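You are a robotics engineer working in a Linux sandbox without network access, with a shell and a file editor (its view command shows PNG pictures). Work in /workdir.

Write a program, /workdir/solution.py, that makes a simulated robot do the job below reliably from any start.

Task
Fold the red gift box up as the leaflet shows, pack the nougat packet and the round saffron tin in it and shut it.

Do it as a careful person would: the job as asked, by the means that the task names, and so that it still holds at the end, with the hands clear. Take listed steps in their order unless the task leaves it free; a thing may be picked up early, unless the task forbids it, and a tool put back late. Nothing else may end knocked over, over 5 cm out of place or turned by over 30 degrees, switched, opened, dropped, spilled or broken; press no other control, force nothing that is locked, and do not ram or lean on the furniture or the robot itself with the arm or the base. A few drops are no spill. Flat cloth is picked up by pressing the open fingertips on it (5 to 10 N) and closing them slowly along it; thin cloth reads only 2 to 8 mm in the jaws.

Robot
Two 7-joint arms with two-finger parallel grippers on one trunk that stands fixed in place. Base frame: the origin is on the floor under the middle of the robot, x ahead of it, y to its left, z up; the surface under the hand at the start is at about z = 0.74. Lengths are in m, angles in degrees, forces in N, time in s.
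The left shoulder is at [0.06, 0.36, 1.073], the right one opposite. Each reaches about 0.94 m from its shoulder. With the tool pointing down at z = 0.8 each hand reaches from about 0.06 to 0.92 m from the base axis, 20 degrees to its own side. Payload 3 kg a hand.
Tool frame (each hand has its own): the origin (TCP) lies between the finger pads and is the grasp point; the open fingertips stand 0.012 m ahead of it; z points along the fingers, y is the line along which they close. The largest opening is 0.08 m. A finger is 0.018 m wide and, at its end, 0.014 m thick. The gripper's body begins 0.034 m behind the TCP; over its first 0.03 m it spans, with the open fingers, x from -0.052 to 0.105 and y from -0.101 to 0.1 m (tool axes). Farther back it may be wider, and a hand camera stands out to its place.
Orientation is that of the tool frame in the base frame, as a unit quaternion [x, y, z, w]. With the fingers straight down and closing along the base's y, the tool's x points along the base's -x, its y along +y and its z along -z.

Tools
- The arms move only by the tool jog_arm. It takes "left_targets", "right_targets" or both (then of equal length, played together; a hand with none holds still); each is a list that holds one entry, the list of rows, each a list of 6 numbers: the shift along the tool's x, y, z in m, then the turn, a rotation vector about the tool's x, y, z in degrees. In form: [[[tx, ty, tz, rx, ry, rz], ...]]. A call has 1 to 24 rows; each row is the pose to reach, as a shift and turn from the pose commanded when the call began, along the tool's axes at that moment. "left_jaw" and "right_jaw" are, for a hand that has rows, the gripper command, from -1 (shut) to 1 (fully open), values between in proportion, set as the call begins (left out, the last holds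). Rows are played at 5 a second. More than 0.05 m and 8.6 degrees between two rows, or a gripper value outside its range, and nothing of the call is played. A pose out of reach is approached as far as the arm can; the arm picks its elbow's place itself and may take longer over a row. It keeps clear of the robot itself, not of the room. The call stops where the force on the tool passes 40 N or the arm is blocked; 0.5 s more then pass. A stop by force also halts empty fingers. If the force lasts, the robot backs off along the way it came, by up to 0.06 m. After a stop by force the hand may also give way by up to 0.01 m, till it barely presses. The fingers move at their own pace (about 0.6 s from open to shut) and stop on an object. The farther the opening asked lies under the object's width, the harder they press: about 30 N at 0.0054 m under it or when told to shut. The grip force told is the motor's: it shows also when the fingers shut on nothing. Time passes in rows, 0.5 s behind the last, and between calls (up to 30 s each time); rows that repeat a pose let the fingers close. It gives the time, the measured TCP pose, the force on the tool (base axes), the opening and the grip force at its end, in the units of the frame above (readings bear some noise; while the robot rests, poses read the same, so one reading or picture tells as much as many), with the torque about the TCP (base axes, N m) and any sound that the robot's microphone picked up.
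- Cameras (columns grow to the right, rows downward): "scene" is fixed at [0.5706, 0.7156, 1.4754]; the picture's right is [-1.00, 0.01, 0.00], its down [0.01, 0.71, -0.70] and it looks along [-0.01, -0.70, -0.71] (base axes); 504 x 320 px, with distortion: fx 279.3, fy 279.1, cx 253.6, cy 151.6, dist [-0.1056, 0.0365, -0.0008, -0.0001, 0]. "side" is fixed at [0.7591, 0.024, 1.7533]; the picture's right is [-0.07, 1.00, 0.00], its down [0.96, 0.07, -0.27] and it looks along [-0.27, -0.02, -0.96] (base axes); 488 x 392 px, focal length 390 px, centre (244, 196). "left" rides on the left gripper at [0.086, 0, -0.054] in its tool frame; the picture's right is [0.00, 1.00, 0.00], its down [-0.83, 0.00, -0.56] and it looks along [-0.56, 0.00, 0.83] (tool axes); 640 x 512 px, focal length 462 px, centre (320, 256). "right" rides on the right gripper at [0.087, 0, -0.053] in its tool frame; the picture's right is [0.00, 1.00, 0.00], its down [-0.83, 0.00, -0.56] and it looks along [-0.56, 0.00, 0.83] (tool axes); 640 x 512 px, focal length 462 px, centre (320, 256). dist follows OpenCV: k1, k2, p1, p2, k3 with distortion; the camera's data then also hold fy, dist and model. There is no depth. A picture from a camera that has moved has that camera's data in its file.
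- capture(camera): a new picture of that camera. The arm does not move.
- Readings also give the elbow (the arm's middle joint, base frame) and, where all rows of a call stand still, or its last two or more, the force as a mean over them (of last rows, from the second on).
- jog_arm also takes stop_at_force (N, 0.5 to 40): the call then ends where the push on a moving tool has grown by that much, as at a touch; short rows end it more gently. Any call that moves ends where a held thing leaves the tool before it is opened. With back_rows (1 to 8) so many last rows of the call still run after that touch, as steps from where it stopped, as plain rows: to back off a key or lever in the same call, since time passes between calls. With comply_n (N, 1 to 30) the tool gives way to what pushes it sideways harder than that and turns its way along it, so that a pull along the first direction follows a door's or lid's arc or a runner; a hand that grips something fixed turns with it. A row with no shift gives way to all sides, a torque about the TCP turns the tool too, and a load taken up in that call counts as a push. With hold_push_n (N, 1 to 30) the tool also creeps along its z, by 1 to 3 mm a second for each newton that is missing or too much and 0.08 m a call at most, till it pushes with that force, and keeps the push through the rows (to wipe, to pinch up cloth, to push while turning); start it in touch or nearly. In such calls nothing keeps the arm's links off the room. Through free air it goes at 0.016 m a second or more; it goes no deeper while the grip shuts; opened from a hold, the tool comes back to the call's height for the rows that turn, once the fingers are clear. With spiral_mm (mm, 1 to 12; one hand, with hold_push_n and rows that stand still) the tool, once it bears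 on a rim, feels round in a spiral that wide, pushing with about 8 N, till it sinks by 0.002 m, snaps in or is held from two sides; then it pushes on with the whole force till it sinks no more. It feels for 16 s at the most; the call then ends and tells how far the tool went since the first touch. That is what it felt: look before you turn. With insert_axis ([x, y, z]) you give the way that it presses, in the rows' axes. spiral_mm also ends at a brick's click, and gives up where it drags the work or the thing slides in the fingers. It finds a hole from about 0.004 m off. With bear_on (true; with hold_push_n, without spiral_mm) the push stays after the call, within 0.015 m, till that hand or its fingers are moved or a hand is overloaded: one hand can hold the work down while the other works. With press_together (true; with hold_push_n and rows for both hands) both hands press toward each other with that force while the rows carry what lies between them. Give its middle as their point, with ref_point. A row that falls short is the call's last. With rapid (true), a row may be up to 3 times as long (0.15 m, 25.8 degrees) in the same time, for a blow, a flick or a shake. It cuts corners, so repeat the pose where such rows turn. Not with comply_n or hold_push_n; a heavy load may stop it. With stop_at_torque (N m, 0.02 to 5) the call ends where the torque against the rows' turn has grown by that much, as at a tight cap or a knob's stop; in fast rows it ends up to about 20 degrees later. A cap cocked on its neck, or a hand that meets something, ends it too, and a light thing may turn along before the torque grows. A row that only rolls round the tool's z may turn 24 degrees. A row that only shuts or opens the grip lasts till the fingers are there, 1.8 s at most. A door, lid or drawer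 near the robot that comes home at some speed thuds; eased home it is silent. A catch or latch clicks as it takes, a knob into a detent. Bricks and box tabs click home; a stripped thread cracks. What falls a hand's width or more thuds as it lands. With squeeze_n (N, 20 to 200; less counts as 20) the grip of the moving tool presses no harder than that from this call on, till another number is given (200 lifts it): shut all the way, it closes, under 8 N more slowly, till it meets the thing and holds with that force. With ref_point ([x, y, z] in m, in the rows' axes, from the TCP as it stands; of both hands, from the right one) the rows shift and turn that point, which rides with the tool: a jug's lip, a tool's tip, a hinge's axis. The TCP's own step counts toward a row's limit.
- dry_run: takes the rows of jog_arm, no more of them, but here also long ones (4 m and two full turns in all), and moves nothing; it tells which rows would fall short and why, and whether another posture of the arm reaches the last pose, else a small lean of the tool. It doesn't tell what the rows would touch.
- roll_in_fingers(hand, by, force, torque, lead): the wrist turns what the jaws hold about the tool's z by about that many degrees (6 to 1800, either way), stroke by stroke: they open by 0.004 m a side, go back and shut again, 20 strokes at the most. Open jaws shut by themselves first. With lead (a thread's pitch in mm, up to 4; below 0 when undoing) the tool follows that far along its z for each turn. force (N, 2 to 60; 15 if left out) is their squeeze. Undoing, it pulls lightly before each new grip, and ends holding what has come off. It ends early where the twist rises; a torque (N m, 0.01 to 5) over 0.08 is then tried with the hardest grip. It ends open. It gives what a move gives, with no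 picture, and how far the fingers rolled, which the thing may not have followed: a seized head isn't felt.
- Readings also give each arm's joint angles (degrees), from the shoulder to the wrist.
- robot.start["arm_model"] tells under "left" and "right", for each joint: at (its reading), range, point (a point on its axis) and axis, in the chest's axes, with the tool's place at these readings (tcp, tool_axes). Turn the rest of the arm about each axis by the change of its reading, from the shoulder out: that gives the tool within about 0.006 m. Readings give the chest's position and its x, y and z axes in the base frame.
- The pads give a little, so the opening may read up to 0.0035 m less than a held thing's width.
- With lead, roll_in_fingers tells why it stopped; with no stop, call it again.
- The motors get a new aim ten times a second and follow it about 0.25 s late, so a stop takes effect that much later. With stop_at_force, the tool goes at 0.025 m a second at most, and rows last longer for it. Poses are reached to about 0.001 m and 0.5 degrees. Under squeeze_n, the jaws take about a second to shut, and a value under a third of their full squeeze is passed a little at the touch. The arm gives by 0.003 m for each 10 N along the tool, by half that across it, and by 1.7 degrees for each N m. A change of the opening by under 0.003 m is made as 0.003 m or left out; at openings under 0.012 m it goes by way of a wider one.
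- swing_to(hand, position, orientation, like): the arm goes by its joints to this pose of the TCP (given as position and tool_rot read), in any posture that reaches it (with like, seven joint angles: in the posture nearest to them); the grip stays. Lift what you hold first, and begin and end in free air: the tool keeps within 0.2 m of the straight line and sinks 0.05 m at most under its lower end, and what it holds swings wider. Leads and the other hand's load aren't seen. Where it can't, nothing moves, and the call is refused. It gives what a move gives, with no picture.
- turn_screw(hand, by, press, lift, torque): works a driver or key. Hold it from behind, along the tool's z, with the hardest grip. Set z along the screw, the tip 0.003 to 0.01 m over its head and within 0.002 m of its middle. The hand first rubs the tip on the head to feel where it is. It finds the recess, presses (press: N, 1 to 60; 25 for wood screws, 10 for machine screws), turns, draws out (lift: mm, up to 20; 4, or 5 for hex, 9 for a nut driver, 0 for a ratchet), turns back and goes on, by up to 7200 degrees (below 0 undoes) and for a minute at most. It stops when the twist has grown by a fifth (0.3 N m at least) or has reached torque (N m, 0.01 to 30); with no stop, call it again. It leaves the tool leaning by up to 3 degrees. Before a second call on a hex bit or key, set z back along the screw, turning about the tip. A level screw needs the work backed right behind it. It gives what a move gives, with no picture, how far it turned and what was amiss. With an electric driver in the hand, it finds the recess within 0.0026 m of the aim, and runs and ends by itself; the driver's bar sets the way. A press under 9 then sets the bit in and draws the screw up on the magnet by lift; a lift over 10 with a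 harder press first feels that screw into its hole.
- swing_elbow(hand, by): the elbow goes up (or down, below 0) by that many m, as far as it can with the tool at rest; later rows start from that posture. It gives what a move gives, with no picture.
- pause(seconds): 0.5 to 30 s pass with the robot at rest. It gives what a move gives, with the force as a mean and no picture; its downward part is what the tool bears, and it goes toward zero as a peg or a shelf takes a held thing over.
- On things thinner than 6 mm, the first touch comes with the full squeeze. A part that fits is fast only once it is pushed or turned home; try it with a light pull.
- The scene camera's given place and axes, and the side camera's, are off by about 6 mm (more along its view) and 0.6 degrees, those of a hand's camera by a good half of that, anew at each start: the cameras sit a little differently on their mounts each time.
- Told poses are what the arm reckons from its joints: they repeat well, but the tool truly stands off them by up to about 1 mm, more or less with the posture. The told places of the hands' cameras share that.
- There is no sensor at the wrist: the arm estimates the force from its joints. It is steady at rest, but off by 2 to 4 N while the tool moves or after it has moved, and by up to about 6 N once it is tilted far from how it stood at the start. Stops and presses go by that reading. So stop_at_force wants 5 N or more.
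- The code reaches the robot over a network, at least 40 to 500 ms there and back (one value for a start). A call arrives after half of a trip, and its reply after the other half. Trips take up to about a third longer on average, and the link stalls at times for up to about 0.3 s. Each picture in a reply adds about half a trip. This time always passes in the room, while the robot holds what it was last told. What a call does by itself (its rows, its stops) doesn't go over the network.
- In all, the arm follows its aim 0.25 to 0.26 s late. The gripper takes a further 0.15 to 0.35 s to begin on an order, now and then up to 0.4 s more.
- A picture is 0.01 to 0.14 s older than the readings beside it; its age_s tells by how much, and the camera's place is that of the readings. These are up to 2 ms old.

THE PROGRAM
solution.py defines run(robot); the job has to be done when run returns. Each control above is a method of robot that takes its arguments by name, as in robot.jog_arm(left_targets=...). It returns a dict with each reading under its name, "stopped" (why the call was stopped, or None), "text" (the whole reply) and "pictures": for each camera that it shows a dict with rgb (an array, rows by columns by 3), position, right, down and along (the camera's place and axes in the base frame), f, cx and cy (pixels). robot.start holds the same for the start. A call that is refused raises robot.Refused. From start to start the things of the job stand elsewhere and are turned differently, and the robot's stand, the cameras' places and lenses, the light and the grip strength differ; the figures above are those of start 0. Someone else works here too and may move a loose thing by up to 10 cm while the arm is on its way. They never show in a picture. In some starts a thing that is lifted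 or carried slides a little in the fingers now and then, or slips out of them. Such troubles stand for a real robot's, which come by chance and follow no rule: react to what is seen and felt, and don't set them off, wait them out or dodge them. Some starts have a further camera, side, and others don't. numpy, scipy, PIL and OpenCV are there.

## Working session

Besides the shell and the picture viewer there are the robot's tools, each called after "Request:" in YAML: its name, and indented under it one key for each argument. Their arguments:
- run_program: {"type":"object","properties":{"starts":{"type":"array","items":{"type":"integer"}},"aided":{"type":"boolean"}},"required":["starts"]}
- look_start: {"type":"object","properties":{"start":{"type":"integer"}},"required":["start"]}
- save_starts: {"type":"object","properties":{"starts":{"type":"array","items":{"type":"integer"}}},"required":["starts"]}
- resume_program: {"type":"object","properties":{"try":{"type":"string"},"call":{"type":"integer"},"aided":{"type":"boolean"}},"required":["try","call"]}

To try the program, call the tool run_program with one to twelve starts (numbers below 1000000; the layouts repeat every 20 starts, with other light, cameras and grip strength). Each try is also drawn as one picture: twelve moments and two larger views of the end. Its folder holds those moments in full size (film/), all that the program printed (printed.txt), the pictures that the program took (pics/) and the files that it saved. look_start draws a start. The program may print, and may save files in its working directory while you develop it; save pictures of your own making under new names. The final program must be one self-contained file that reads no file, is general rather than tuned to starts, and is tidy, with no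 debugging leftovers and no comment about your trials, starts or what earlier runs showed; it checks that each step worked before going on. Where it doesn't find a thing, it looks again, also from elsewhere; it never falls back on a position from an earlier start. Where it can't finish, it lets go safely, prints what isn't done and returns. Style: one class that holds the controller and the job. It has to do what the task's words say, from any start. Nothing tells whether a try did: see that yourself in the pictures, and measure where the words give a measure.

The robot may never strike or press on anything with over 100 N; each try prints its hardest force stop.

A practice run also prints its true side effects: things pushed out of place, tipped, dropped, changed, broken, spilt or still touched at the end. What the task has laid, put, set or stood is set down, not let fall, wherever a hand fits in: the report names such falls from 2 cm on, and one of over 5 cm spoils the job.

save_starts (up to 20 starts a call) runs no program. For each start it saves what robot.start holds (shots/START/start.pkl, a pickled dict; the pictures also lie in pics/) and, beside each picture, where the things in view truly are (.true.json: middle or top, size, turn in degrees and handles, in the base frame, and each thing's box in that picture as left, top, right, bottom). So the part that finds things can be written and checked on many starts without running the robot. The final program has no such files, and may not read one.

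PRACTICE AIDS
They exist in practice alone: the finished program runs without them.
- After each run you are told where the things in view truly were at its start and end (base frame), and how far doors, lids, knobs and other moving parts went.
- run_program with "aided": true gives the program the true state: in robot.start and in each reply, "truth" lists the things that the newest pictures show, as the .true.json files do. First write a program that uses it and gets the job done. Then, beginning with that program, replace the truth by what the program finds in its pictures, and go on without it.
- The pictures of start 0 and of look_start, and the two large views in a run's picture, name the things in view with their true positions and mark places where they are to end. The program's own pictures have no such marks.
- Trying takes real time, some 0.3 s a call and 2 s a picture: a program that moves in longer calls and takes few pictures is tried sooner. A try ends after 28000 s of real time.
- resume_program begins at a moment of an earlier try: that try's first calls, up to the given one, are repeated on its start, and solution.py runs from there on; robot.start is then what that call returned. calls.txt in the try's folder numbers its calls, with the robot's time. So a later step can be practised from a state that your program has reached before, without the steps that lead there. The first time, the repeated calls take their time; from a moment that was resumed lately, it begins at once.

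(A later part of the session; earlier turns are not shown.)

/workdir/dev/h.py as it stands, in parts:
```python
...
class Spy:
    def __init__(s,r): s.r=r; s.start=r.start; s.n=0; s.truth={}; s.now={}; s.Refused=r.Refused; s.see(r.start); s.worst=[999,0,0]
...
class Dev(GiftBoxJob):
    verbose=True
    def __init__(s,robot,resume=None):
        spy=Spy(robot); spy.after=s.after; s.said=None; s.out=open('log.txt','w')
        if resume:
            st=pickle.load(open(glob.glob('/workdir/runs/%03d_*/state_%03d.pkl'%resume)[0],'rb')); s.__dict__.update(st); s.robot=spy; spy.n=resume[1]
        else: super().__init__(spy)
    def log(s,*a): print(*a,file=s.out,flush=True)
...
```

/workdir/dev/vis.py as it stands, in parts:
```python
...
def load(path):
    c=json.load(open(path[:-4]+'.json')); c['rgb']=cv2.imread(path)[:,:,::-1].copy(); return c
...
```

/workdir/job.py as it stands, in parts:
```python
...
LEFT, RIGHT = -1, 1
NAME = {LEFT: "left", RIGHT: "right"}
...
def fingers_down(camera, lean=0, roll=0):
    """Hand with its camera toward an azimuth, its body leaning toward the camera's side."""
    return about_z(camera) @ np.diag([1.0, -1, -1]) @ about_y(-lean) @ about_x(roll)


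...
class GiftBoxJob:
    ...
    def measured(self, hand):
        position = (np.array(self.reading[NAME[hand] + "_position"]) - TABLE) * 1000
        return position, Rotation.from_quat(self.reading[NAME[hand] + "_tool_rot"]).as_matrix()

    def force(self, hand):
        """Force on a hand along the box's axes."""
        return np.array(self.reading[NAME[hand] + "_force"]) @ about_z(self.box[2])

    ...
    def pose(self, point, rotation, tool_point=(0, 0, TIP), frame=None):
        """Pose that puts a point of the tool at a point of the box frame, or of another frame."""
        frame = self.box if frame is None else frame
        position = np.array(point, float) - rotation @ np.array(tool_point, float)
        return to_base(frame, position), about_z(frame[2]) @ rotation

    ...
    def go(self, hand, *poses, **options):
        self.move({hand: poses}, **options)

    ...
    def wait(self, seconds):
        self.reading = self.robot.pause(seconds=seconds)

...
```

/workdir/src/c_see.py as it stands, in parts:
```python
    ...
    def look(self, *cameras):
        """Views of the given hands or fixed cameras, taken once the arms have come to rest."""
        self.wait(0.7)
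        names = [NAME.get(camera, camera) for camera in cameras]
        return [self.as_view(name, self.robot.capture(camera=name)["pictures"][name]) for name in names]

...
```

```bash
cd /workdir && sed -n 1,150p dev/ops.py
```

```text
from dev.lib import *
LL=[93,-63,-85,136,-65,76,90]; LR=[28,25,20,110,-15,46,-85]
def ready(d):
    swing(d,'left',at((0,60,200),tool(90,20)),LL); swing(d,'right',at((27,-140,200),tool(0)),LR)
def press(d,h,P,want):
    f0=force(d,h)[2]; z=-4
    d.move(**{h:[P(z)]},step=1.5,quiet=True)
    for _ in range(3):
        f=force(d,h)[2]-f0; sunk=d.local(d.meas(h))[0][2]-d.here(h)[0][2]
        if f>want-2: break
        z-=min(8,(want-f)*max(sunk,1)/max(f,2)); d.move(**{h:[P(z)]},step=1.5,quiet=True)
    d.report('hold M%s'%(d.Rb.T@d.last[h+'_moment']*1000).round(-1),[h])
def hold(d,s,lean=14):
    h=HAND[s]; R=side(s,0,lean); P=lambda z: touch((s*172,0,z),R,(0,0,-1),0)
    d.move(**{h:[at((s*190,-10,110),R),P(8)],h+'_jaw':.9},quiet=True)
    press(d,h,P,22)
def unhold(d,s):
    h=HAND[s]; p,R=d.here(h); d.move(**{h:[(p+(0,0,20),R),(p+(s*30,0,115),R)]},quiet=True)
def edge(d,h,R,hinge,out,r,stop=90,w=0,lean=0):
    """Lifts a flat flap by its edge. hinge: point on the crease; out: direction toward the edge; r: flap length."""
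    out=np.array(out,float); ax=np.cross((0,0,1),out); sg=-np.sign(R[:,1]@out)
    def E(u,z,up=0,lean=0):
        return at(np.r_[hinge,0]+out*u+(0,0,z),Rot.from_rotvec(ax*(lean-1.5),degrees=True).as_matrix()@R,(0,sg*(w/2+14+.26*up),12-up))
    d.move(**{h:[E(r+12,5)]},quiet=True)
    d.move(**{h:[E(r+12,-1.5)]},step=1.5,quiet=True); z0=d.local(d.meas(h))[0][2]-E(r,0)[0][2]+.2
    d.move(**{h:[E(r+12,z0),E(r+6,z0)]},step=2,quiet=True); f0=force(d,h)@out; o=''
    for u in np.arange(r+5,r-8,-1):
        d.move(**{h:[E(u,z0)]},quiet=True); f=force(d,h)@out-f0; o+=' %d:%.1f'%(u,f)
        if f>3: break
    print('edge z0 %.1f f0 %.1f'%(z0,f0),o); r=u+f/3; u=r-2.5
    A=lambda a: E(u*cs(a)[0],z0+u*cs(a)[1])
    d.move(**{h:[E(u+.5,z0)]+[A(a) for a in(0,2,5,9,14,20,26,32)+(32,)*12]},tag='first')
    d.move(**{h:[E(r+6,z0+u*cs(32)[1]-4),E(r+8,z0+4),E(r+7,z0+.5)]},step=8,tag='off')
    up=6; B=lambda a: E((u+np.interp(a,(25,50),(0,1)))*cs(a)[0],1.5+u*cs(a)[1],up,lean*np.clip((a-25)/40,0,1))
    a0=np.degrees(np.arcsin((z0+up-1)/u))
    d.move(**{h:[E(r+2,z0+.5),B(a0)]},step=2,tag='bite')
    d.move(**{h:[B(a) for a in(9,13,19,26,33,40,50,60,70,80,90) if a<=stop]},step=12,tag='lifted')
    return z0,r
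def backwall(d):
    x=-15; R=tool(180)
    E=lambda u,z: at((x,228+u,z),R,(0,-14,12))
    d.move(left=[at((0,50,60),tool(90,20)),E(61,100)],left_jaw=-1,quiet=True); elbow(d,'left',1.22); hold(d,1)
    edge(d,'left',R,(x,228),(0,1,0),53)
    G=lambda y,z: at((x,y,z),R)
    d.move(left=[G(275,40),G(298,30),G(298,62)],step=12,quiet=True)
    d.move(left=[G(262,62),G(262,28),G(250,28),G(238,30),G(226,30)],left_jaw=-.15,step=10,quiet=True)
    d.move(left=[G(226,30)]*4,left_jaw=-1,squeeze_n=20,tag='grip')
    def H(B,f):
        h=np.array([x,56+62*cs(B)[0]+110*cs(B+f)[0],1+62*cs(B)[1]+110*cs(B+f)[1]])
        return at(h,rot('x',np.clip(B-30,90,110)-90)@R,(0,0,12+22))
    d.move(left=[H(0,f) for f in(5,15,25)]+[H(B,25 if B<120 else 20) for B in range(10,131,10)]+[H(138,18),H(143,15)],step=25,tag='over'); d.wait(9)
    d.move(left=[H(B,18) for B in(135,125,115,105,98)]+[H(90,15),H(83,8)],step=25,quiet=True)
    p,Rr=d.here('left')
    d.move(left=[(p,Rr)]*3+[(p+(0,0,65),Rr),at((-30,-70,255),R)],left_jaw=0,tag='let go')
def holdbase(d):
    R=tool(90,24); P=lambda z: touch((0,44,z),R,(0,0,-1),0)
    d.move(left=[at((0,45,110),R),P(8)],left_jaw=.5,quiet=True)
    press(d,'left',P,21)
def frontwall(d):
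    x=27
    E=lambda u,z: at((x,-56-u,z),tool(0),(0,-14,12))
    d.move(right=[E(68,150)],right_jaw=-1,quiet=True)
    z0,u=edge(d,'right',tool(0),(x,-56),(0,-1,0),60,70,lean=12)
    def A(a,r,t=1,z=0): return touch((x,-57-r*cs(a)[0],1+r*cs(a)[1]+z),rot('x',np.interp(a,(70,130),(10,15)))@tool(-90*t),(0,1,0))
    d.move(right=[A(72,46,0)]+[A(72,46,i/9) for i in range(1,10)],tag='turned')
    d.move(right=[A(a,46) for a in(80,90,100,110,120,130,140,147)],tag='over'); d.wait(9)
    d.move(right=[A(a,r) for a,r in((130,46),(110,46),(90,46),(70,50),(60,70))]+[A(60,70,1,50)],tag='off')
def frontear(d,s,steps=None):
    h=HAND[s]
    def P(e,gap=0,up=0):
        k=np.interp(e,(55,105),(1,0)); R=tool(-90,9*k,-15*k*s); z=np.interp(e,(0,30,60,105),(17,18,22,22))+up
        L=np.interp(e,(0,60,90,135,165),(39,39,39,41,41)); c,n=cs(e); o=1+gap
        return at((s*(83.5+L*c+o*n),-60+L*n-o*c,z),R,(-10.5*np.clip((90-e)/15,-1,1),s*14,12))
    d.move(**{h:[P(0,32,80),P(0,32)],h+'_jaw':-1},quiet=True)
    d.move(**{h:[P(0,14)]},quiet=True)
    for es in steps or [range(0,166,15)]: d.move(**{h:[P(e) for e in es]},step=10,tag='swept %d'%es[-1])
    d.wait(4)
    d.move(**{h:[P(e) for e in(150,135,120,110,105,100,95,90,85,80,75,70)]+[P(70,5,80)]},step=15,tag='off')
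def backear(d,s):
    h=HAND[s]; w=50; z=28
    def P(e,L,gap=0,z=z):
        t=min(max(e,0),90); R=side(s,-t,np.interp(e,(0,20,70),(28,26,12)))
        c,n=cs(e); p=np.array([s*(83.5+L*c+(1+gap)*n),59.5-L*n+(1+gap)*c,z])
        return at(p,R,(-9*np.clip((e-90)/20,0,1),-s*w/2,12))
    d.move(**{h:[at((s*150,-60,100),tool(-90)),at((s*190,-50,95),side(s,0,15)),P(0,95,26,70),P(0,85,26),P(0,42,26),P(0,42,10)],h+'_jaw':w/40-1},tag='behind ear')
    for es in((0,15,30,45,60,75,90,105,120,135,150,160),):
        d.move(**{h:[P(e,42 if e<100 else 38) for e in es]},step=10,tag='e%d'%es[-1])
    d.wait(5)
    d.move(**{h:[P(e,40) for e in(140,120,110,100,95,90,85,80,75,70)]+[P(70,45,5,100)]},step=12,tag='off')

def shift(d,to=None):
    """Left hand takes the front wall and slides the box to the second station."""
    to=to or SECOND; R=tool(180); G=lambda y,z: at((-30,y,z),R)
    d.move(left=[G(-64,90),G(-62,40)],left_jaw=0,quiet=True)
    d.move(left=[G(-62,40),G(-57,40)],step=3,quiet=True)
    d.move(left=[G(-57,40)]*4,left_jaw=-1,squeeze_n=20,tag='grip')
    unhold(d,1)
    o0=d.org.copy(); yaw=np.degrees(np.arctan2(d.Rb[1,0],d.Rb[0,0])); P=[]; Q=[]; pr=d.here('right')
    for t in np.linspace(0,1,9)[1:]:
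        d.org=o0+(to[0]-o0)*t; d.Rb=rot('z',yaw+(to[1]-yaw)*t); P.append(d.world(G(-57,40.5))); Q.append(d.world(pr))
    d.move(left=P,right=Q,world=True,step=10,turn=4,tag='shifted')
    hold(d,1)
    d.move(left=[G(-57,40)]*3+[G(-77,42),G(-95,42),G(-85,50),G(-80,100)],left_jaw=0,tag='let go')

def upright(d,s=-1):
    h=HAND[s]; R=tool(-90); G=lambda y,z,k=1: at((s*40,y,z),R,(-10.5*k,0,12))
    W=lambda a: G(-57-38*cs(a)[0]/cs(a)[1]-14*max(cs(a)[0],0),38)
    d.move(**{h:[at((s*150,-70,110),R),G(-105,100),G(-105,38)],h+'_jaw':-1},quiet=True)
    d.move(**{h:[G(-57-60*cs(a)[0],38) for a in(55,65,75,83,88)]},step=7,tag='front pushed')
    d.move(**{h:[G(-72,38)]},step=1.5,tag='front eased')
    d.move(**{h:[G(-90,100),G(-70,260),G(185,260,-1),G(185,180,-1)]},quiet=True)
    d.move(**{h:[G(130,185,-1),G(100,195,-1),G(30,195,-1)]},step=12,tag='back pushed')
    d.move(**{h:[G(90,195,-1)]},step=5,tag='back eased')
    d.move(**{h:[G(100,260,-1)]},tag='up')
def chain(phi,tau,rho):
    D=lambda a: np.array(cs(a))
    return (86,1)+61.5*D(phi)+5*D(phi+tau/2)+rho*D(phi+tau)+D(phi+tau-90)
def sidewall(d,s):
    h=HAND[s]; w=40; R=tool(-90); y=-3
    C=lambda X,z: at((s*X,y,z),R,(0,s*(14+w/2),12))
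    E=lambda u,z: C(150+u,z)
    d.move(**{h:[C(220,130),C(220,60)],h+'_jaw':w/40-1},quiet=True); elbow(d,h,1.21 if s<0 else d.last['right_elbow'][2])
    edge(d,h,R,(s*150,y),(s,0,0),60.5,80,w)
    for way in(((5,78),(20,70)),((30,66),(40,62)),((50,60),(60,58)),((75,60),),((88,68),),((90,80),(90,90))):
        d.move(**{h:[C(*chain(f,t,49)) for f,t in way]},step=12,tag='curl %d %d'%way[-1])
    for z in(55,45,33,20): d.move(**{h:[C(34,z)]},step=6,tag='z%d'%z)
    d.snap('scene')
    for w in(32,24,16,12,9,6):
        d.move(**{h:[at((s*(88-w/2),y,20),R)]*3,h+'_jaw':w/40-1},tag='w%d'%w)
    d.move(**{h:[at((s*84,y,20),R)]*4,h+'_jaw':-.4},tag='open')
    d.move(**{h:[at((s*84,y,110),R)]},tag='up')

def reframe(d):
    b=d.truth['red gift box']; d.org[:2]=b['centre'][:2]; d.Rb=rot('z',b['yaw'])

def grip_pose(s,y=-57,z=50,x=45,lean=22): return at((s*x,y,z),side(s,0,lean),(0,0,0))
def pinch(d,s):
    """The hand on side s takes the front wall between its fingers."""
    h=HAND[s]; G=lambda y,z: grip_pose(s,y,z)
    d.move(**{h:[grip_pose(s,-70,130,170),G(-63,100),G(-61,50)],h+'_jaw':-.2},quiet=True)
    d.move(**{h:[G(-57,50)]*2,h+'_jaw':-.6},step=3,quiet=True)
    d.move(**{h:[G(-57,50)]*2,h+'_jaw':-.8},quiet=True)
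    d.move(**{h:[G(-57,50)]*3,h+'_jaw':-1},squeeze_n=30,quiet=True)
    d.move(**{h:[G(-57,48)]},step=1,tag='pinched')
def unpinch(d,s):
    h=HAND[s]; G=lambda y,z: grip_pose(s,y,z)
    d.move(**{h:[G(-57,50)]*4+[G(-60,100),grip_pose(s,-70,130,170)],h+'_jaw':-.3},tag='released')
def slide(d,s,to):
    h=HAND[s]; o=HAND[-s]; o0=d.org.copy(); yaw=np.degrees(np.arctan2(d.Rb[1,0],d.Rb[0,0])); P=[]; Q=[]; pr=d.here(o); o1=np.array([*to[:2],.74])
    for t in np.linspace(0,1,7)[1:]:
```

```bash
cd /workdir && awk '/^== 115 /{p=1} p' runs/077_start4/log.txt | cut -c1-200; awk '/^== 46 /{p=1} p' runs/077_start4/log.txt | awk '/^== 72 /{print; exit} {print}' | cut -c1-200
```

```text
== 115 t213 turn_for_ears [+1 -0 +0] F=68 B=73 lid=18 tuck=-9 Rw=6 
#116 swing set_elbow:241 | l p[-30 -80 112] F[ 1  1 -1] w40 q4 146 q6 64 q7 -26
#117 jog_a fold_front_ear:683 | l p[-139 -106  103] F[1 1 0] w0 q4 156 q6 44 q7 40
#118 pause refit:362
#119 captu refit:362 left
#120 captu refit:362 right
   fit 40 [552.4 271.2 -85.3] [-3 +3 +0] F=6
#121 jog_a fold_front_ear:685 | l p[-139  -87   24] F[ 0  1 -3] w0 q4 148 q6 40 q7 46
      [-3 +3 +0] F=68 B=73 lid=18 tuck=-9 Rw=6 
#122 jog_a fold_front_ear:686 | l p[-58 -38  34] F[-2  3  0] w0 q4 137 q6 59 q7 62
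      [+11 +17 -3] F=53 B=73 lid=18 tuck=-9 LFe=172 Rw=6 
#123 pause fold_front_ear:687
#124 jog_a fold_front_ear:688 | l p[-118  -37  110] F[-2  0 -3] w0 q4 144 q6 52 q7 46
      [+10 +17 -3] F=68 B=73 lid=18 tuck=-9 LFe=101 Rw=6 
#125 jog_a fold_back_ear:701 | l p[-150  -60  112] F[-1  2 -3] w50 q4 145 q6 61 q7 46
#126 pause refit:362
#127 captu refit:362 left
#128 captu refit:362 right
   fit 22 [563.3 260.3 -87. ] [-2 +7 -1] F=6
#129 jog_a fold_back_ear:703 | l p[-131   46   39] F[-2  3 -1] w50 q4 119 q6 52 q7 -65
      [-2 +7 -1] F=68 B=78 lid=18 tuck=-9 LFe=101 LBe=6 Rw=6 
#130 jog_a fold_back_ear:705 | l p[-23  34  38] F[-3  1 -2] w50 q4 126 q6 50 q7 67
      [-2 +6 -1] F=70 B=75 lid=17 tuck=-9 LFe=101 LBe=149 Rw=6 
#131 pause fold_back_ear:706
      [-2 +6 -1] F=70 B=74 lid=17 tuck=-9 LFe=101 LBe=149 Rw=6 
#132 jog_a fold_back_ear:707 | l p[-82   8 112] F[ 0  2 -3] w50 q4 136 q6 47 q7 35
      [-2 +6 -1] F=70 B=74 lid=17 tuck=-9 LFe=101 LBe=87 Rw=6 
#133 jog_a stop_pressing:518 | r p[180  -2 117] F[1 0 0] w76 q4 105 q6 33 q7 -62
      [-2 +5 -1] F=70 B=74 lid=17 tuck=-9 LFe=101 LBe=87 Rw=6 
#134 swing set_elbow:241 | l p[-82   9 111] F[ 0  2 -2] w50 q4 136 q6 50 q7 36
#135 jog_a hold_panel:504 | l p[-165    0   21] F[-2  0 -2] w76 q4 127 q6 56 q7 -56
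#136 jog_a press:247 | l p[-165    0   15] F[-2 -4 12] w76 q4 126 q6 56 q7 -55
#137 jog_a press:247 | l p[-165    0   15] F[-3 -6 22] w76 q4 126 q6 56 q7 -55
      [-2 +6 -1] F=70 B=74 lid=17 tuck=-9 LFe=101 LBe=87 Rw=6 
== 137 t267 fold_ears -1 [-2 +6 -1] F=70 B=74 lid=17 tuck=-9 LFe=101 LBe=87 Rw=6 
#138 swing set_elbow:241 | r p[180  -2 118] F[1 0 0] w76 q4 104 q6 37 q7 -41
#139 jog_a fold_front_ear:683 | r p[ 139 -105  103] F[1 1 2] w0 q4 122 q6 12 q7 53
#140 pause refit:362
#141 captu refit:362 left
#142 captu refit:362 right
   fit 35 [567.  264.6 -88. ] [+2 +2 +0] F=7
#143 jog_a fold_front_ear:685 | r p[140 -87  23] F[0 1 2] w0 q4 115 q6 7 q7 54
      [+2 +2 +0] F=70 B=74 lid=17 tuck=-9 LFe=101 LBe=87 Rw=6 
#144 jog_a fold_front_ear:686 | r p[ 59 -38  33] F[ 0  1 -2] w0 q4 76 q6 48 q7 54
      [-3 +9 +2] F=70 B=74 lid=17 tuck=-9 LFe=101 RFe=172 LBe=87 Rw=6 
#145 pause fold_front_ear:687
#146 jog_a fold_front_ear:688 | r p[119 -37 109] F[1 1 0] w0 q4 103 q6 28 q7 51
      [-3 +9 +2] F=70 B=74 lid=17 tuck=-9 LFe=101 RFe=101 LBe=87 Rw=6 
#147 swing set_elbow:241 | r p[118 -37 109] F[-1  1  1] w0 q4 102 q6 33 q7 64
#148 jog_a fold_back_ear:701 | r p[151 -60 112] F[0 1 0] w50 q4 102 q6 47 q7 62
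#149 pause refit:362
#150 captu refit:362 left
#151 captu refit:362 right
   fit 17 [571.7 273.1 -87. ] [+5 +4 +1] F=7
#152 jog_a fold_back_ear:703 | r p[131  46  38] F[-1  1  2] w50 q4 82 q6 33 q7 -40
      [+6 +4 +1] F=70 B=76 lid=17 tuck=-9 LFe=100 RFe=100 LBe=86 RBe=4 Rw=8 
#153 jog_a fold_back_ear:705 | r p[23 35 39] F[-1  1  1] w50 q4 42 q6 57 q7 58
      [+6 +4 +1] F=71 B=70 lid=15 tuck=-9 LFe=100 RFe=101 LBe=86 RBe=153 Rw=4 
#154 pause fold_back_ear:706
#155 jog_a fold_back_ear:707 | r p[ 83   9 112] F[0 1 0] w50 q4 81 q6 44 q7 44
      [+6 +4 +1] F=71 B=70 lid=15 tuck=-9 LFe=100 RFe=101 LBe=86 RBe=89 Rw=4 
#156 jog_a stop_pressing:518 | l p[-183  -10  122] F[-1 -1 -2] w76 q4 130 q6 64 q7 -60
      [+7 +2 +1] F=71 B=70 lid=15 tuck=-9 LFe=100 RFe=101 LBe=86 RBe=89 Rw=4 
#157 swing set_elbow:241 | r p[ 83   9 112] F[0 2 2] w50 q4 81 q6 42 q7 41
   >> right hand out of reach, approached as far as the arm can: row 1
#158 jog_a hold_panel:504 | r p[165   1  22] F[ 1 -1  2] w76 q4 93 q6 32 q7 -36
#159 jog_a press:247 | r p[165   1  13] F[ 1 -2  7] w76 q4 93 q6 32 q7 -36
#160 jog_a press:247 | r p[165   1  13] F[ 3 -4 18] w76 q4 92 q6 32 q7 -36
      [+7 +3 +1] F=71 B=70 lid=15 tuck=-9 LFe=100 RFe=101 LBe=86 RBe=89 Rw=4 
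#161 jog_a press:247 | r p[165   1  13] F[ 4 -6 22] w76 q4 92 q6 32 q7 -36
== 161 t327 fold_ears 1 [+7 +3 +1] F=71 B=70 lid=15 tuck=-9 LFe=100 RFe=101 LBe=86 RBe=89 Rw=4 
#162 swing set_elbow:241 | l p[-183  -10  122] F[-2  0 -3] w76 q4 130 q6 57 q7 -64
#163 jog_a straighten_walls:724 | l p[-151  -71  122] F[-1  3 -3] w24 q4 145 q6 41 q7 34
#164 pause refit:362
#165 captu refit:362 left
#166 captu refit:362 right
   fit 31 [570.6 264.4 -86.8] [-1 +4 +1] F=7
#167 jog_a straighten_walls:726 | l p[ -40 -116   49] F[-1  1 -1] w0 q4 148 q6 31 q7 60
      [-1 +4 +1] F=71 B=70 lid=15 tuck=-9 LFe=100 RFe=101 LBe=86 RBe=89 Rw=4 
#168 jog_a straighten_walls:727 | l p[-40 -70  50] F[-2  0 -2] w0 q4 141 q6 36 q7 56
      [-1 +4 +1] F=84 B=70 lid=15 tuck=-9 LFe=100 RFe=101 LBe=86 RBe=89 Rw=4 
#169 jog_a straighten_walls:728 | l p[-40 -83  50] F[-1  2  0] w0 q4 143 q6 35 q7 58
#170 jog_a straighten_walls:729 | l p[-40 195 193] F[ 0  1 -2] w0 q4 85 q6 69 q7 31
#171 jog_a straighten_walls:730 | l p[-41  40 206] F[-1  2 -2] w0 q4 123 q6 56 q7 38
      [-1 +4 +1] F=84 B=88 lid=18 tuck=-9 LFe=100 RFe=101 LBe=86 RBe=89 Rw=4 
#172 jog_a straighten_walls:731 | l p[-40 101 206] F[-3  1 -2] w0 q4 109 q6 61 q7 36
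      [-1 +4 +1] F=84 B=79 lid=18 tuck=-9 LFe=100 RFe=101 LBe=86 RBe=89 Rw=4 
#173 jog_a straighten_walls:732 | l p[-231  -20  142] F[-1  1 -3] w0 q4 134 q6 47 q7 23
== 173 t355 straighten_walls [-1 +4 +1] F=84 B=79 lid=18 tuck=-9 LFe=100 RFe=101 LBe=86 RBe=89 Rw=4 
#174 jog_a stop_pressing:518 | r p[187   1 116] F[0 0 1] w76 q4 102 q6 38 q7 -38
#175 pause refit:362
#176 captu refit:362 left
#177 captu refit:362 right
   fit 68 [573.4 265.6 -86.2] [-0 +2 +0] F=8
#178 jog_a pinch_front:528 | r p[ 45 -63  50] F[0 0 1] w40 q4 91 q6 27 q7 -31
      [-0 +2 +0] F=84 B=79 lid=18 tuck=-9 LFe=100 RFe=101 LBe=86 RBe=89 Rw=4 
#179 jog_a pinch_front:530 | r p[ 45 -56  50] F[0 0 1] w16 q4 90 q6 27 q7 -31
#180 jog_a pinch_front:531 | r p[ 45 -56  50] F[0 0 1] w7 q4 90 q6 27 q7 -31
      [-1 +4 +0] F=85 B=78 lid=18 tuck=-9 LFe=100 RFe=101 LBe=86 RBe=89 Rw=4 
#181 jog_a pinch_front:532 | r p[ 45 -56  51] F[0 0 1] w2 q4 90 q6 27 q7 -31
      [+1 +2 -1] F=90 B=76 lid=18 tuck=-9 LFe=100 RFe=100 LBe=86 RBe=89 Rw=4 
#182 jog_a pinch_front:533 | r p[ 45 -56  51] F[ 1 -1  5] w2 q4 90 q6 27 q7 -31
      [-0 +2 -1] F=90 B=76 lid=18 tuck=-9 LFe=100 RFe=100 LBe=86 RBe=89 Rw=4 
#183 jog_a fold_side_wall:752 | l p[-234  -20  142] F[-1  1 -3] w0 q4 134 q6 47 q7 23
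#184 pause refit:362
      [-0 +2 -1] F=90 B=76 lid=18 tuck=-9 LFe=100 RFe=100 LBe=86 RBe=89 Rw=5 
#185 captu refit:362 left
#186 captu refit:362 right
   fit 34 [572.3 266.1 -87.2] [+0 +3 +0] F=9
#187 jog_a fold_side_wall:754 | l p[-234  -20   72] F[-2  2 -1] w0 q4 132 q6 42 q7 28
      [+0 +3 +0] F=90 B=76 lid=18 tuck=-9 LFe=100 RFe=100 LBe=86 RBe=89 Rw=5 
#188 swing set_elbow:241 | l p[-235  -21   72] F[-1  1 -3] w0 q4 130 q6 57 q7 34
#189 jog_a lift_edge:575 | l p[-238  -20   17] F[ 1  1 -2] w0 q4 128 q6 54 q7 37
#190 jog_a lift_edge:576 | l p[-239  -20   12] F[-2  0  2] w0 q4 127 q6 54 q7 37
#191 jog_a lift_edge:578 | l p[-233  -20   12] F[-3  2 -3] w0 q4 128 q6 54 q7 38
#192 jog_a lift_edge:581 | l p[-232  -20   12] F[-4  2 -3] w0 q4 128 q6 54 q7 38
#193 jog_a lift_edge:581 | l p[-231  -20   12] F[-3  2 -3] w0 q4 128 q6 54 q7 38
#194 jog_a lift_edge:581 | l p[-230  -20   12] F[-3  2 -3] w0 q4 128 q6 54 q7 38
#195 jog_a lift_edge:581 | l p[-229  -20   13] F[-3  1 -3] w0 q4 128 q6 54 q7 38
#196 jog_a lift_edge:581 | l p[-228  -20   12] F[-2  1 -3] w0 q4 128 q6 54 q7 38
#197 jog_a lift_edge:581 | l p[-228  -20   12] F[-3  1 -3] w0 q4 128 q6 54 q7 38
      [+1 +3 +0] F=90 B=76 lid=18 tuck=-9 LFe=100 RFe=100 LBe=86 RBe=89 Rw=5 
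#198 jog_a lift_edge:581 | l p[-227  -20   12] F[-5  2  0] w0 q4 128 q6 54 q7 39
#199 jog_a lift_edge:581 | l p[-227  -19   12] F[-6  2 -3] w0 q4 128 q6 54 q7 39
#200 jog_a lift_edge:581 | l p[-226  -20   12] F[-7  2 -3] w0 q4 128 q6 54 q7 39
#201 jog_a lift_edge:592 | l p[-217  -20   44] F[-10   1   0] w0 q4 130 q6 56 q7 39
      [+3 +4 +0] F=90 B=76 lid=18 tuck=-9 LFe=100 RFe=100 LBe=86 RBe=89 Lt=13 Li=16 Rw=5 
#202 jog_a lift_edge:593 | l p[-232  -20   12] F[1 0 0] w0 q4 128 q6 54 q7 38
      [+1 +3 +0] F=90 B=76 lid=18 tuck=-9 LFe=100 RFe=100 LBe=86 RBe=89 Li=4 Rw=5 
#203 jog_a lift_edge:595 | l p[-226  -20   13] F[-5  1 -1] w0 q4 128 q6 54 q7 39
      [+2 +4 +0] F=90 B=76 lid=18 tuck=-9 LFe=100 RFe=100 LBe=86 RBe=89 Li=4 Rw=5 
#204 jog_a lift_edge:597 | l p[-176  -21   65] F[-3  0 -3] w0 q4 132 q6 57 q7 42
      [+1 +3 +0] F=90 B=76 lid=18 tuck=-9 LFe=100 RFe=100 LBe=86 RBe=89 Lt=12 Li=67 Rw=5 
#205 pause bare:372
#206 captu bare:372 left
#207 jog_a fold_side_wall:760 | l p[-141   -3  101] F[-4  2 -1] w0 q4 130 q6 60 q7 43
      [+1 +4 +0] F=90 B=76 lid=18 tuck=-9 LFe=100 RFe=100 LBe=86 RBe=89 Lo=35 Lt=9 Li=60 Rw=5 
#208 jog_a fold_side_wall:760 | l p[-134   -3  107] F[-3  1 -1] w14 q4 130 q6 60 q7 44
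      [+1 +3 +0] F=90 B=76 lid=18 tuck=-9 LFe=100 RFe=100 LBe=86 RBe=89 Lo=44 Lt=9 Li=61 Rw=5 
#209 jog_a fold_side_wall:760 | l p[-121   -3  112] F[-2  1 -1] w28 q4 130 q6 61 q7 45
      [+1 +3 +0] F=90 B=76 lid=18 tuck=-9 LFe=100 RFe=100 LBe=86 RBe=89 Lo=56 Lt=9 Li=60 Rw=5 
#210 jog_a fold_side_wall:760 | l p[-105   -3  110] F[-1  1 -1] w42 q4 130 q6 61 q7 47
      [+1 +3 +0] F=90 B=76 lid=18 tuck=-9 LFe=100 RFe=100 LBe=86 RBe=89 Lo=68 Lt=9 Li=63 Rw=5 
#211 jog_a fold_side_wall:760 | l p[-78  -3  78] F[-1  2 -2] w52 q4 129 q6 59 q7 51
      [+1 +3 +0] F=90 B=76 lid=18 tuck=-9 LFe=100 RFe=100 LBe=88 RBe=89 Lo=85 Lt=12 Li=86 Rw=5 
#212 jog_a fold_side_wall:764 | l p[-63  -3  69] F[-1  1 -2] w52 q4 129 q6 58 q7 53
      [+1 +3 +0] F=90 B=76 lid=18 tuck=-9 LFe=100 RFe=100 LBe=90 RBe=89 Lo=90 Lt=12 Li=92 Rw=5 
#213 jog_a fold_side_wall:764 | l p[-66  -3  51] F[-1  2  0] w43 q4 128 q6 57 q7 54
      [+1 +3 +0] F=90 B=76 lid=18 tuck=-9 LFe=100 RFe=100 LBe=89 RBe=89 Lo=90 Lt=11 Li=116 Rw=5 
#214 jog_a fold_side_wall:764 | l p[-71  -3  40] F[ 1 -1  3] w32 q4 128 q6 56 q7 53
      [+0 +3 +0] F=90 B=76 lid=18 tuck=-9 LFe=96 RFe=100 LBe=90 RBe=89 Lo=90 Lt=24 Li=120 Rw=5 
#215 jog_a fold_side_wall:764 | l p[-75  -3  36] F[ 7 -1  3] w26 q4 128 q6 55 q7 53
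      [+0 +3 +0] F=89 B=76 lid=18 tuck=-9 LFe=94 RFe=100 LBe=90 RBe=89 Lo=90 Lt=32 Li=121 Rw=5 
#216 jog_a fold_side_wall:764 | l p[-81  -4  34] F[ 4  0 -1] w15 q4 128 q6 55 q7 53
      [-1 +2 +0] F=90 B=77 lid=18 tuck=-9 LFe=91 RFe=100 LBe=90 RBe=89 Lo=90 Lt=42 Li=125 Rw=5 
#217 jog_a fold_side_wall:766 | l p[-84  -3  33] F[ 1  1 -3] w7 q4 128 q6 55 q7 53
      [-1 +2 +0] F=90 B=78 lid=18 tuck=-9 LFe=90 RFe=100 LBe=90 RBe=89 Lo=90 Lt=52 Li=125 Rw=5 
#218 jog_a fold_side_wall:770 | l p[-81  -3  32] F[ 3 -1 16] w12 q4 128 q6 54 q7 52
      [+0 +2 +0] F=90 B=79 lid=18 tuck=-9 LFe=90 RFe=100 LBe=90 RBe=89 Lo=90 Lt=50 Li=121 Rw=5 
#219 jog_a fold_side_wall:770 | l p[-82  -3  32] F[ 2 -3 30] w11 q4 128 q6 55 q7 53
      [+0 +2 +0] F=90 B=80 lid=18 tuck=-9 LFe=90 RFe=100 LBe=90 RBe=89 Lo=90 Lt=55 Li=118 Rw=5 
#220 jog_a fold_side_wall:770 | l p[-84  -2  31] F[-3 -6 29] w7 q4 128 q6 55 q7 53
      [+0 +2 +0] F=89 B=81 lid=18 tuck=-9 LFe=90 RFe=100 LBe=90 RBe=89 Lo=90 Lt=59 Li=119 Rw=5 
#221 jog_a fold_side_wall:770 | l p[-84  -2  31] F[-3 -3 29] w6 q4 127 q6 55 q7 53
      [+0 +2 +0] F=89 B=82 lid=18 tuck=-9 LFe=90 RFe=100 LBe=90 RBe=89 Lo=90 Lt=62 Li=117 Rw=5 
#222 jog_a fold_side_wall:772 | l p[-85  -4 122] F[-1  3 -3] w24 q4 131 q6 60 q7 48
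      [+1 +2 +0] F=90 B=79 lid=17 tuck=-9 LFe=90 RFe=100 LBe=87 RBe=89 Lo=51 Lt=34 Li=74 Rw=5 
#223 swing swing:228 | l p[-170  -40  152] F[-1  2 -1] w24 q4 138 q6 59 q7 37
      [+1 +3 +0] F=90 B=79 lid=17 tuck=-9 LFe=90 RFe=100 LBe=87 RBe=89 Lo=51 Lt=34 Li=74 Rw=5 
TROUBLE fold_left_wall the tabs of a side wall do not click in
== 46 t58 fetch_blank [-0 +1 +1] 
#47 swing swing:228 | l p[  0  63 212] F[1 2 0] w0 q4 134 q6 83 q7 -73
      [-0 +1 +1] 
#48 swing swing:228 | r p[  27 -140  212] F[1 1 0] w0 q4 121 q6 47 q7 -88
#49 jog_a hold_base:494 | l p[ 0 40 23] F[0 2 0] w60 q4 133 q6 62 q7 -77
#50 jog_a press:247 | l p[ 0 39 16] F[-3  1 14] w60 q4 133 q6 61 q7 -77
#51 jog_a press:247 | l p[ 0 39 16] F[-5  1 23] w60 q4 133 q6 61 q7 -77
#52 jog_a fold_front_wall:615 | r p[  26 -138  162] F[ 1 -1  0] w0 q4 121 q6 41 q7 -85
#53 jog_a lift_edge:575 | r p[  27 -141   17] F[1 0 0] w0 q4 118 q6 29 q7 -77
#54 jog_a lift_edge:576 | r p[  27 -142   11] F[ 1 -1  1] w0 q4 118 q6 28 q7 -77
#55 jog_a lift_edge:578 | r p[  26 -137   12] F[1 0 1] w0 q4 116 q6 29 q7 -77
#56 jog_a lift_edge:581 | r p[  27 -136   12] F[ 1 -1  0] w0 q4 116 q6 29 q7 -77
#57 jog_a lift_edge:581 | r p[  27 -135   11] F[0 0 1] w0 q4 116 q6 29 q7 -77
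#58 jog_a lift_edge:581 | r p[  27 -134   11] F[ 0 -1  2] w0 q4 116 q6 29 q7 -77
#59 jog_a lift_edge:581 | r p[  27 -133   12] F[1 0 1] w0 q4 116 q6 30 q7 -77
#60 jog_a lift_edge:581 | r p[  26 -132   12] F[ 1 -2  0] w0 q4 116 q6 30 q7 -77
#61 jog_a lift_edge:581 | r p[  27 -131   12] F[ 0 -2  0] w0 q4 115 q6 30 q7 -77
#62 jog_a lift_edge:581 | r p[  27 -131   12] F[ 1 -4  0] w0 q4 115 q6 30 q7 -77
#63 jog_a lift_edge:592 | r p[  28 -121   42] F[ 2 -5  0] w0 q4 114 q6 34 q7 -79
      [-0 +2 +1] F=30 
#64 jog_a lift_edge:593 | r p[  27 -138   12] F[ 2  0 -1] w0 q4 117 q6 29 q7 -77
      [-0 +2 +1] F=11 
#65 jog_a lift_edge:595 | r p[  27 -130   12] F[1 0 0] w0 q4 115 q6 30 q7 -77
#66 jog_a lift_edge:597 | r p[ 27 -93  60] F[ 1 -1  2] w0 q4 117 q6 20 q7 -75
      [-0 +2 +1] F=68 
#67 pause bare:372
#68 captu bare:372 right
#69 jog_a fold_front_wall:617 | r p[ 26 -47  50] F[ 0 -1  2] w0 q4 110 q6 16 q7 -4
      [-0 +2 +1] F=116 
#70 jog_a fold_front_wall:617 | r p[ 27 -32  37] F[ 0 -3  5] w0 q4 106 q6 15 q7 -4
      [-0 +2 +1] F=142 LFe=-6 RFe=-6 
#71 pause fold_front_wall:619
      [-0 +2 +1] F=143 LFe=-10 RFe=-10 
#72 jog_a fold_front_wall:620 | r p[  27 -105  122] F[0 0 1] w0 q4 122 q6 23 q7 -4
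      [-0 +2 +1] F=85 
== 72 t116 fold_front_wall [-0 +2 +1] F=85 
```

```bash
cd /workdir && grep -l click runs/*/printed.txt; for r in $(grep -l click runs/*/printed.txt | tail -3); do echo $r; grep -B14 -A4 click $r | cut -c1-190 | head -48; done
```

```text
runs/059_start13/printed.txt
runs/064_start13/printed.txt
runs/066_start13/printed.txt
runs/067_start13/printed.txt
runs/077_start4/printed.txt
runs/066_start13/printed.txt
state restored
   pic 1 side
#2 462s w | r p[84 -2 33] e[-0.1  0.8  0.1] F[2 0 0] w6.1
      box [-0. -1.  1.] yaw+0 tilt0 F=90 B=87 lid=6 RFe=90 Lo=90 Ro=90 Rt=54 Ri=126 Lw=1 Rw=4 
#3 465s f15 | r p[84 -1 32] e[-0.4  1.6 -1. ] F[ 7 -4 14] w6.1
      box [-0. -1.  1.] yaw+0 tilt0 F=90 B=87 lid=6 RFe=90 Lo=90 Ro=90 Rt=56 Ri=124 Lw=1 Rw=4 
   >> heard: click, click
#4 467s f30 | r p[83  0 29] e[-0.9  2.5 -3.5] F[ 11 -11  30] w6.7
      box [-0. -1.  1.] yaw+0 tilt0 F=90 B=89 lid=6 RFe=90 Lo=90 Ro=90 Rt=89 Ri=91 Lw=1 Rw=4 
#5 470s open | r p[82  0 29] e[-2.1  2.7 -3.7] F[11 -9 30] w23.5
      box [-0. -1.  1.] yaw+0 tilt0 F=90 B=89 lid=6 RFe=90 Lo=90 Ro=90 Rt=90 Ri=90 Lw=1 Rw=4 
runs/067_start13/printed.txt
state restored
   pic 1 side
#2 462s w | r p[84 -2 33] e[-0.1  0.8  0.1] F[2 0 0] w6.1
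      box [-0. -1.  1.] yaw+0 tilt0 F=90 B=87 lid=6 RFe=90 Lo=90 Ro=90 Rt=54 Ri=126 Lw=1 Rw=4 
#3 465s f15 | r p[84 -1 32] e[-0.4  1.6 -1.1] F[ 8 -5 16] w6.1
      box [-0. -1.  1.] yaw+0 tilt0 F=90 B=87 lid=6 RFe=90 Lo=90 Ro=90 Rt=56 Ri=124 Lw=1 Rw=4 
   >> heard: click, click
#4 467s f30 | r p[83 -1 29] e[-0.8  2.4 -3.5] F[ 11 -11  30] w6.7
      box [-0. -1.  1.] yaw+0 tilt0 F=90 B=89 lid=6 RFe=90 Lo=90 Ro=90 Rt=90 Ri=90 Lw=1 Rw=4 
#5 470s up | r p[ 84  -3 115] e[ -0.4  -0.2 -21.8] F[ 0 -1 -2] w23.5
      box [-0. -1.  1.] yaw+0 tilt0 F=90 B=89 lid=4 RFe=90 Lo=90 Ro=90 Rt=89 Ri=90 Lw=1 Rw=3 
runs/077_start4/printed.txt
== 46 t58 fetch_blank [-0 +1 +1] 
== 72 t116 fold_front_wall [-0 +2 +1] F=85 
== 104 t189 fold_back_wall [+3 -1 -0] F=84 B=73 lid=18 tuck=-9 Rw=6 
== 115 t213 turn_for_ears [+1 -0 +0] F=68 B=73 lid=18 tuck=-9 Rw=6 
== 137 t267 fold_ears -1 [-2 +6 -1] F=70 B=74 lid=17 tuck=-9 LFe=101 LBe=87 Rw=6 
== 161 t327 fold_ears 1 [+7 +3 +1] F=71 B=70 lid=15 tuck=-9 LFe=100 RFe=101 LBe=86 RBe=89 Rw=4 
== 173 t355 straighten_walls [-1 +4 +1] F=84 B=79 lid=18 tuck=-9 LFe=100 RFe=101 LBe=86 RBe=89 Rw=4 
TROUBLE fold_left_wall the tabs of a side wall do not click in
```

```bash
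cd /workdir && python - <<'E'
import json
t=json.load(open('shots/4/pics/000_side.true.json')) if __import__('os').path.exists('shots/4/pics/000_side.true.json') else json.load(open('shots/4/pics/000_scene.true.json'))
for x in (t if isinstance(t,list) else t.get('things',t)):
    print(str(x)[:420])
E
```

```text
{'name': 'red gift box', 'centre': [0.469, 0.129, 0.741], 'size': [0.171, 0.112, 0.002], 'yaw': -33.0, 'tilt': 0, 'foot_top_z': [0.74, 0.742], 'box': [154, 175, 225, 228]}
{'name': 'nougat packet', 'centre': [0.623, -0.387, 0.759], 'size': [0.085, 0.05, 0.02], 'yaw': -169.0, 'tilt': 0, 'foot_top_z': [0.749, 0.769], 'box': [362, 274, 397, 309]}
{'name': 'red gift box inside', 'top': [0.471, 0.132, 0.742], 'size': [0.132, 0.086], 'yaw': -33.0}
{'name': 'round saffron tin', 'centre': [0.598, -0.293, 0.758], 'size': [0.051, 0.051, 0.018], 'yaw': -157.0, 'tilt': 0, 'foot_top_z': [0.749, 0.767]}
{'name': 'red gift box right back ear', 'centre': [0.606, 0.142, 0.741], 'handles': [[0.62, 0.128, 0.741]], 'moves': 'turns', 'axis': [-0.54, -0.84, 0.0], 'pivot': [0.587, 0.157, 0.741], 'now': 0.0, 'shut_open': [90.0, 0.0], 'box': [210, 154, 233, 175]}
{'name': 'red gift box right lid wing', 'centre': [0.648, 0.22, 0.741], 'handles': [[0.673, 0.218, 0.741]], 'moves': 'turns', 'axis': [-0.54, -0.84, 0.0], 'pivot': [0.628, 0.231, 0.741], 'now': 0.0, 'shut_open': [90.0, 0.0], 'box': [200, 123, 223, 155]}
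{'name': 'red gift box back wall', 'centre': [0.516, 0.202, 0.741], 'moves': 'turns', 'axis': [0.84, -0.54, 0.0], 'pivot': [0.5, 0.176, 0.741], 'now': -0.0, 'shut_open': [90.0, 0.0], 'box': [150, 156, 215, 190]}
{'name': 'red gift box right outer wall', 'centre': [0.567, 0.065, 0.741], 'moves': 'turns', 'axis': [-0.54, -0.84, 0.0], 'pivot': [0.541, 0.082, 0.741], 'now': -0.0, 'shut_open': [90.0, 0.0], 'box': [216, 170, 248, 213]}
{'name': 'red gift box right wall top', 'centre': [0.595, 0.047, 0.741], 'moves': 'turns', 'axis': [-0.54, -0.84, 0.0], 'pivot': [0.593, 0.049, 0.741], 'now': 0.0, 'shut_open': [90.0, 0.0], 'box': [238, 171, 250, 207]}
{'name': 'red gift box lid', 'centre': [0.563, 0.274, 0.741], 'moves': 'turns', 'axis': [0.84, -0.54, 0.0], 'pivot': [0.533, 0.228, 0.741], 'now': 0.0, 'shut_open': [90.0, 0.0], 'box': [145, 122, 208, 169]}
{'name': 'red gift box right inner wall', 'centre': [0.623, 0.029, 0.741], 'handles': [[0.642, 0.017, 0.741]], 'moves': 'turns', 'axis': [-0.54, -0.84, 0.0], 'pivot': [0.597, 0.046, 0.741], 'now': 0.0, 'shut_open': [90.0, 0.0], 'box': [240, 166, 271, 206]}
{'name': 'gift board', 'centre': [0.611, -0.343, 0.744], 'size': [0.14, 0.2, 0.009], 'yaw': -165.0, 'tilt': 0, 'foot_top_z': [0.74, 0.749], 'box': [321, 266, 409, 326]}
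{'name': 'red gift box tuck flap', 'centre': [0.608, 0.343, 0.741], 'handles': [[0.619, 0.36, 0.741]], 'moves': 'turns', 'axis': [0.84, -0.54, 0.0], 'pivot': [0.593, 0.32, 0.741], 'now': -0.0, 'shut_open': [90.0, 0.0], 'box': [145, 114, 198, 134]}
{'name': 'red gift box right front ear', 'centre': [0.514, -0.002, 0.741], 'handles': [[0.532, -0.009, 0.741]], 'moves': 'turns', 'axis': [-0.54, -0.84, 0.0], 'pivot': [0.492, 0.01, 0.741], 'now': -0.0, 'shut_open': [90.0, 0.0], 'box': [225, 210, 248, 235]}
{'name': 'red gift box left lid wing', 'centre': [0.479, 0.33, 0.741], 'handles': [[0.466, 0.351, 0.741]], 'moves': 'turns', 'axis': [0.54, 0.84, 0.0], 'pivot': [0.497, 0.315, 0.741], 'now': 0.0, 'shut_open': [90.0, 0.0], 'box': [128, 136, 152, 169]}
{'name': 'red gift box left back ear', 'centre': [0.425, 0.259, 0.741], 'handles': [[0.406, 0.266, 0.741]], 'moves': 'turns', 'axis': [0.54, 0.84, 0.0], 'pivot': [0.447, 0.247, 0.741], 'now': 0.0, 'shut_open': [90.0, 0.0], 'box': [133, 170, 155, 193]}
```

```bash
cd /workdir && grep -h -A1 -E " (over|first|lifted) " runs/053_start13/printed.txt | cut -c1-170 | head -20; python - <<'E'
import re
s=open('dev/h.py').read()
s=s.replace("def __init__(s,robot,resume=None):","def __init__(s,robot,resume=None,at=None,box=None):")
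s=s.replace("s.robot=spy; spy.n=resume[1]\n","s.robot=spy; spy.n=at or resume[1]\n            if at: s.reading=robot.start; s.aim={h:s.measured(h) for h in NAME}; s.box=box or s.box\n")
open('dev/h.py','w').write(s)
E
cat > solution.py <<'E'
from dev.h import *
def run(robot):
    d=Dev(robot,resume=(77,173),at=217,box=(572.3,266.1,-87.2))
    R=fingers_down(-90); A=lambda x,z: d.pose((-x,-3,z),R)
    d.go(LEFT,*[A(84,21)]*6,jaw=9)
    for z in (18,15,12,10,8,6,5,4,3):
        d.go(LEFT,*[A(84,z)]*3,step=1.5)
        if d.force(LEFT)[2]>34: break
    d.wait(5); d.wait(5)
    d.look('scene',RIGHT)
    print(open('log.txt').read())
E
```

```text
#12 112s first | l p[-17 290  42] e[-2.2  2.2  0.6] F[-3  6 -1] w0.0
      box [2. 0. 1.] yaw+0 tilt0 F=86 lid=1 tuck=28 
--
#15 119s lifted | l p[-16 244  64] e[-0.5  0.2  0.9] F[-1  2  0] w0.0
      box [2. 0. 1.] yaw+0 tilt0 F=86 lid=1 tuck=88 
--
#20 137s over | l p[ -15 -106  112] e[0.1 0.8 0.1] F[2 6 1] w2.0
      box [2. 0. 4.] yaw+0 tilt0 F=86 B=142 lid=16 tuck=-47 RBe=-3 Ro=-3 Rt=1 Ri=2 Rw=-2 
```

Request:
resume_program:
  try: "077_start4"
  call: 217
  aided: true

```text
start 4: the program crashed; ended at 416 s after 0 calls; force stops 0; side effects: gift box front is still touched; gift box left side is still touched; gift box left inner is still touched; picture: runs/078_start4/film.png
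truly, at the start (base frame, m): red gift box middle [0.469, 0.129, 0.741], turned -33.0 degrees; nougat packet middle [0.623, -0.387, 0.759], turned -169.0 degrees; red gift box inside top [0.471, 0.132, 0.742], turned -33.0 degrees; round saffron tin middle [0.598, -0.293, 0.758], turned -157.0 degrees; red gift box right back ear middle [0.606, 0.142, 0.741], turned to 0.0 degrees (shut 90.0, open 0.0); red gift box right lid wing middle [0.648, 0.22, 0.741], turned to 0.0 degrees (shut 90.0, open 0.0); red gift box back wall middle [0.516, 0.202, 0.741], turned to -0.0 degrees (shut 90.0, open 0.0); red gift box right outer wall middle [0.567, 0.065, 0.741], turned to -0.0 degrees (shut 90.0, open 0.0); red gift box right wall top middle [0.595, 0.047, 0.741], turned to 0.0 degrees (shut 90.0, open 0.0); red gift box lid middle [0.563, 0.274, 0.741], turned to 0.0 degrees (shut 90.0, open 0.0); red gift box right inner wall middle [0.623, 0.029, 0.741], turned to 0.0 degrees (shut 90.0, open 0.0); gift board middle [0.611, -0.343, 0.744], turned -165.0 degrees; red gift box tuck flap middle [0.608, 0.343, 0.741], turned to -0.0 degrees (shut 90.0, open 0.0); red gift box right front ear middle [0.514, -0.002, 0.741], turned to -0.0 degrees (shut 90.0, open 0.0); red gift box left lid wing middle [0.479, 0.33, 0.741], turned to 0.0 degrees (shut 90.0, open 0.0); red gift box left back ear middle [0.425, 0.259, 0.741], turned to 0.0 degrees (shut 90.0, open 0.0)
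truly, at the end (base frame, m): red gift box middle [0.574, 0.267, 0.741], turned -87.0 degrees; nougat packet middle [0.623, -0.387, 0.759], turned -169.0 degrees; red gift box inside top [0.578, 0.267, 0.742], turned -87.0 degrees; red gift box left outer wall middle [0.569, 0.352, 0.773], turned to 90.3 degrees (shut 90.0, open 0.0); red gift box left inner wall middle [0.569, 0.347, 0.776], turned to 125.1 degrees (shut 90.0, open 0.0); red gift box left front ear middle [0.538, 0.348, 0.771], turned to 89.9 degrees (shut 90.0, open 0.0); red gift box left wall top middle [0.569, 0.35, 0.805], turned to 52.6 degrees (shut 90.0, open 0.0); red gift box left back ear middle [0.607, 0.352, 0.775], turned to 90.3 degrees (shut 90.0, open 0.0); red gift box right front ear middle [0.547, 0.186, 0.771], turned to 100.5 degrees (shut 90.0, open 0.0); red gift box front wall middle [0.518, 0.263, 0.772], turned to 89.6 degrees (shut 90.0, open 0.0); red gift box right back ear middle [0.617, 0.185, 0.775], turned to 89.1 degrees (shut 90.0, open 0.0); red gift box right outer wall middle [0.581, 0.15, 0.741], turned to 0.1 degrees (shut 90.0, open 0.0); red gift box back wall middle [0.636, 0.27, 0.772], turned to 78.0 degrees (shut 90.0, open 0.0); red gift box left lid wing middle [0.631, 0.371, 0.858], turned to -0.2 degrees (shut 90.0, open 0.0); red gift box right wall top middle [0.583, 0.117, 0.741], turned to -0.5 degrees (shut 90.0, open 0.0); red gift box lid middle [0.638, 0.27, 0.856], turned to 17.5 degrees (shut 90.0, open 0.0)
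truly, parts that move: red gift box right back ear turns from 90 (shut) to 0 (open) degrees: 0 at the start, 0 to 152.9 on the way, 89.1 at the end; red gift box right lid wing turns from 90 (shut) to 0 (open) degrees: 0 at the start, -0.2 to 7.9 on the way, 4.6 at the end; red gift box back wall turns from 90 (shut) to 0 (open) degrees: -0 at the start, -0 to 134.5 on the way, 78 at the end; red gift box right outer wall turns from 90 (shut) to 0 (open) degrees: -0 at the start, -2.8 to 0.1 on the way, 0.1 at the end; red gift box right wall top turns from 90 (shut) to 0 (open) degrees: 0 at the start, -0.5 to 0.8 on the way, -0.5 at the end; red gift box lid turns from 90 (shut) to 0 (open) degrees: 0 at the start, 0 to 40 on the way, 17.5 at the end; red gift box right inner wall turns from 90 (shut) to 0 (open) degrees: 0 at the start, 0 to 1.3 on the way, 0.5 at the end; red gift box tuck flap turns from 90 (shut) to 0 (open) degrees: -0 at the start, -54.6 to 87.9 on the way, -8.7 at the end
Traceback (most recent call last):
  File "solution.py", line 1, in <module>
    from dev.h import *
ModuleNotFoundError: No module named 'dev'
```

```bash
cd /workdir && sed -i '1s|.*|import sys; sys.path.insert(0,"/workdir")\nfrom dev.h import *|' solution.py && sed -i '/print(open/d' solution.py && cat solution.py | head -3
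```

```text
import sys; sys.path.insert(0,"/workdir")
from dev.h import *
def run(robot):
```

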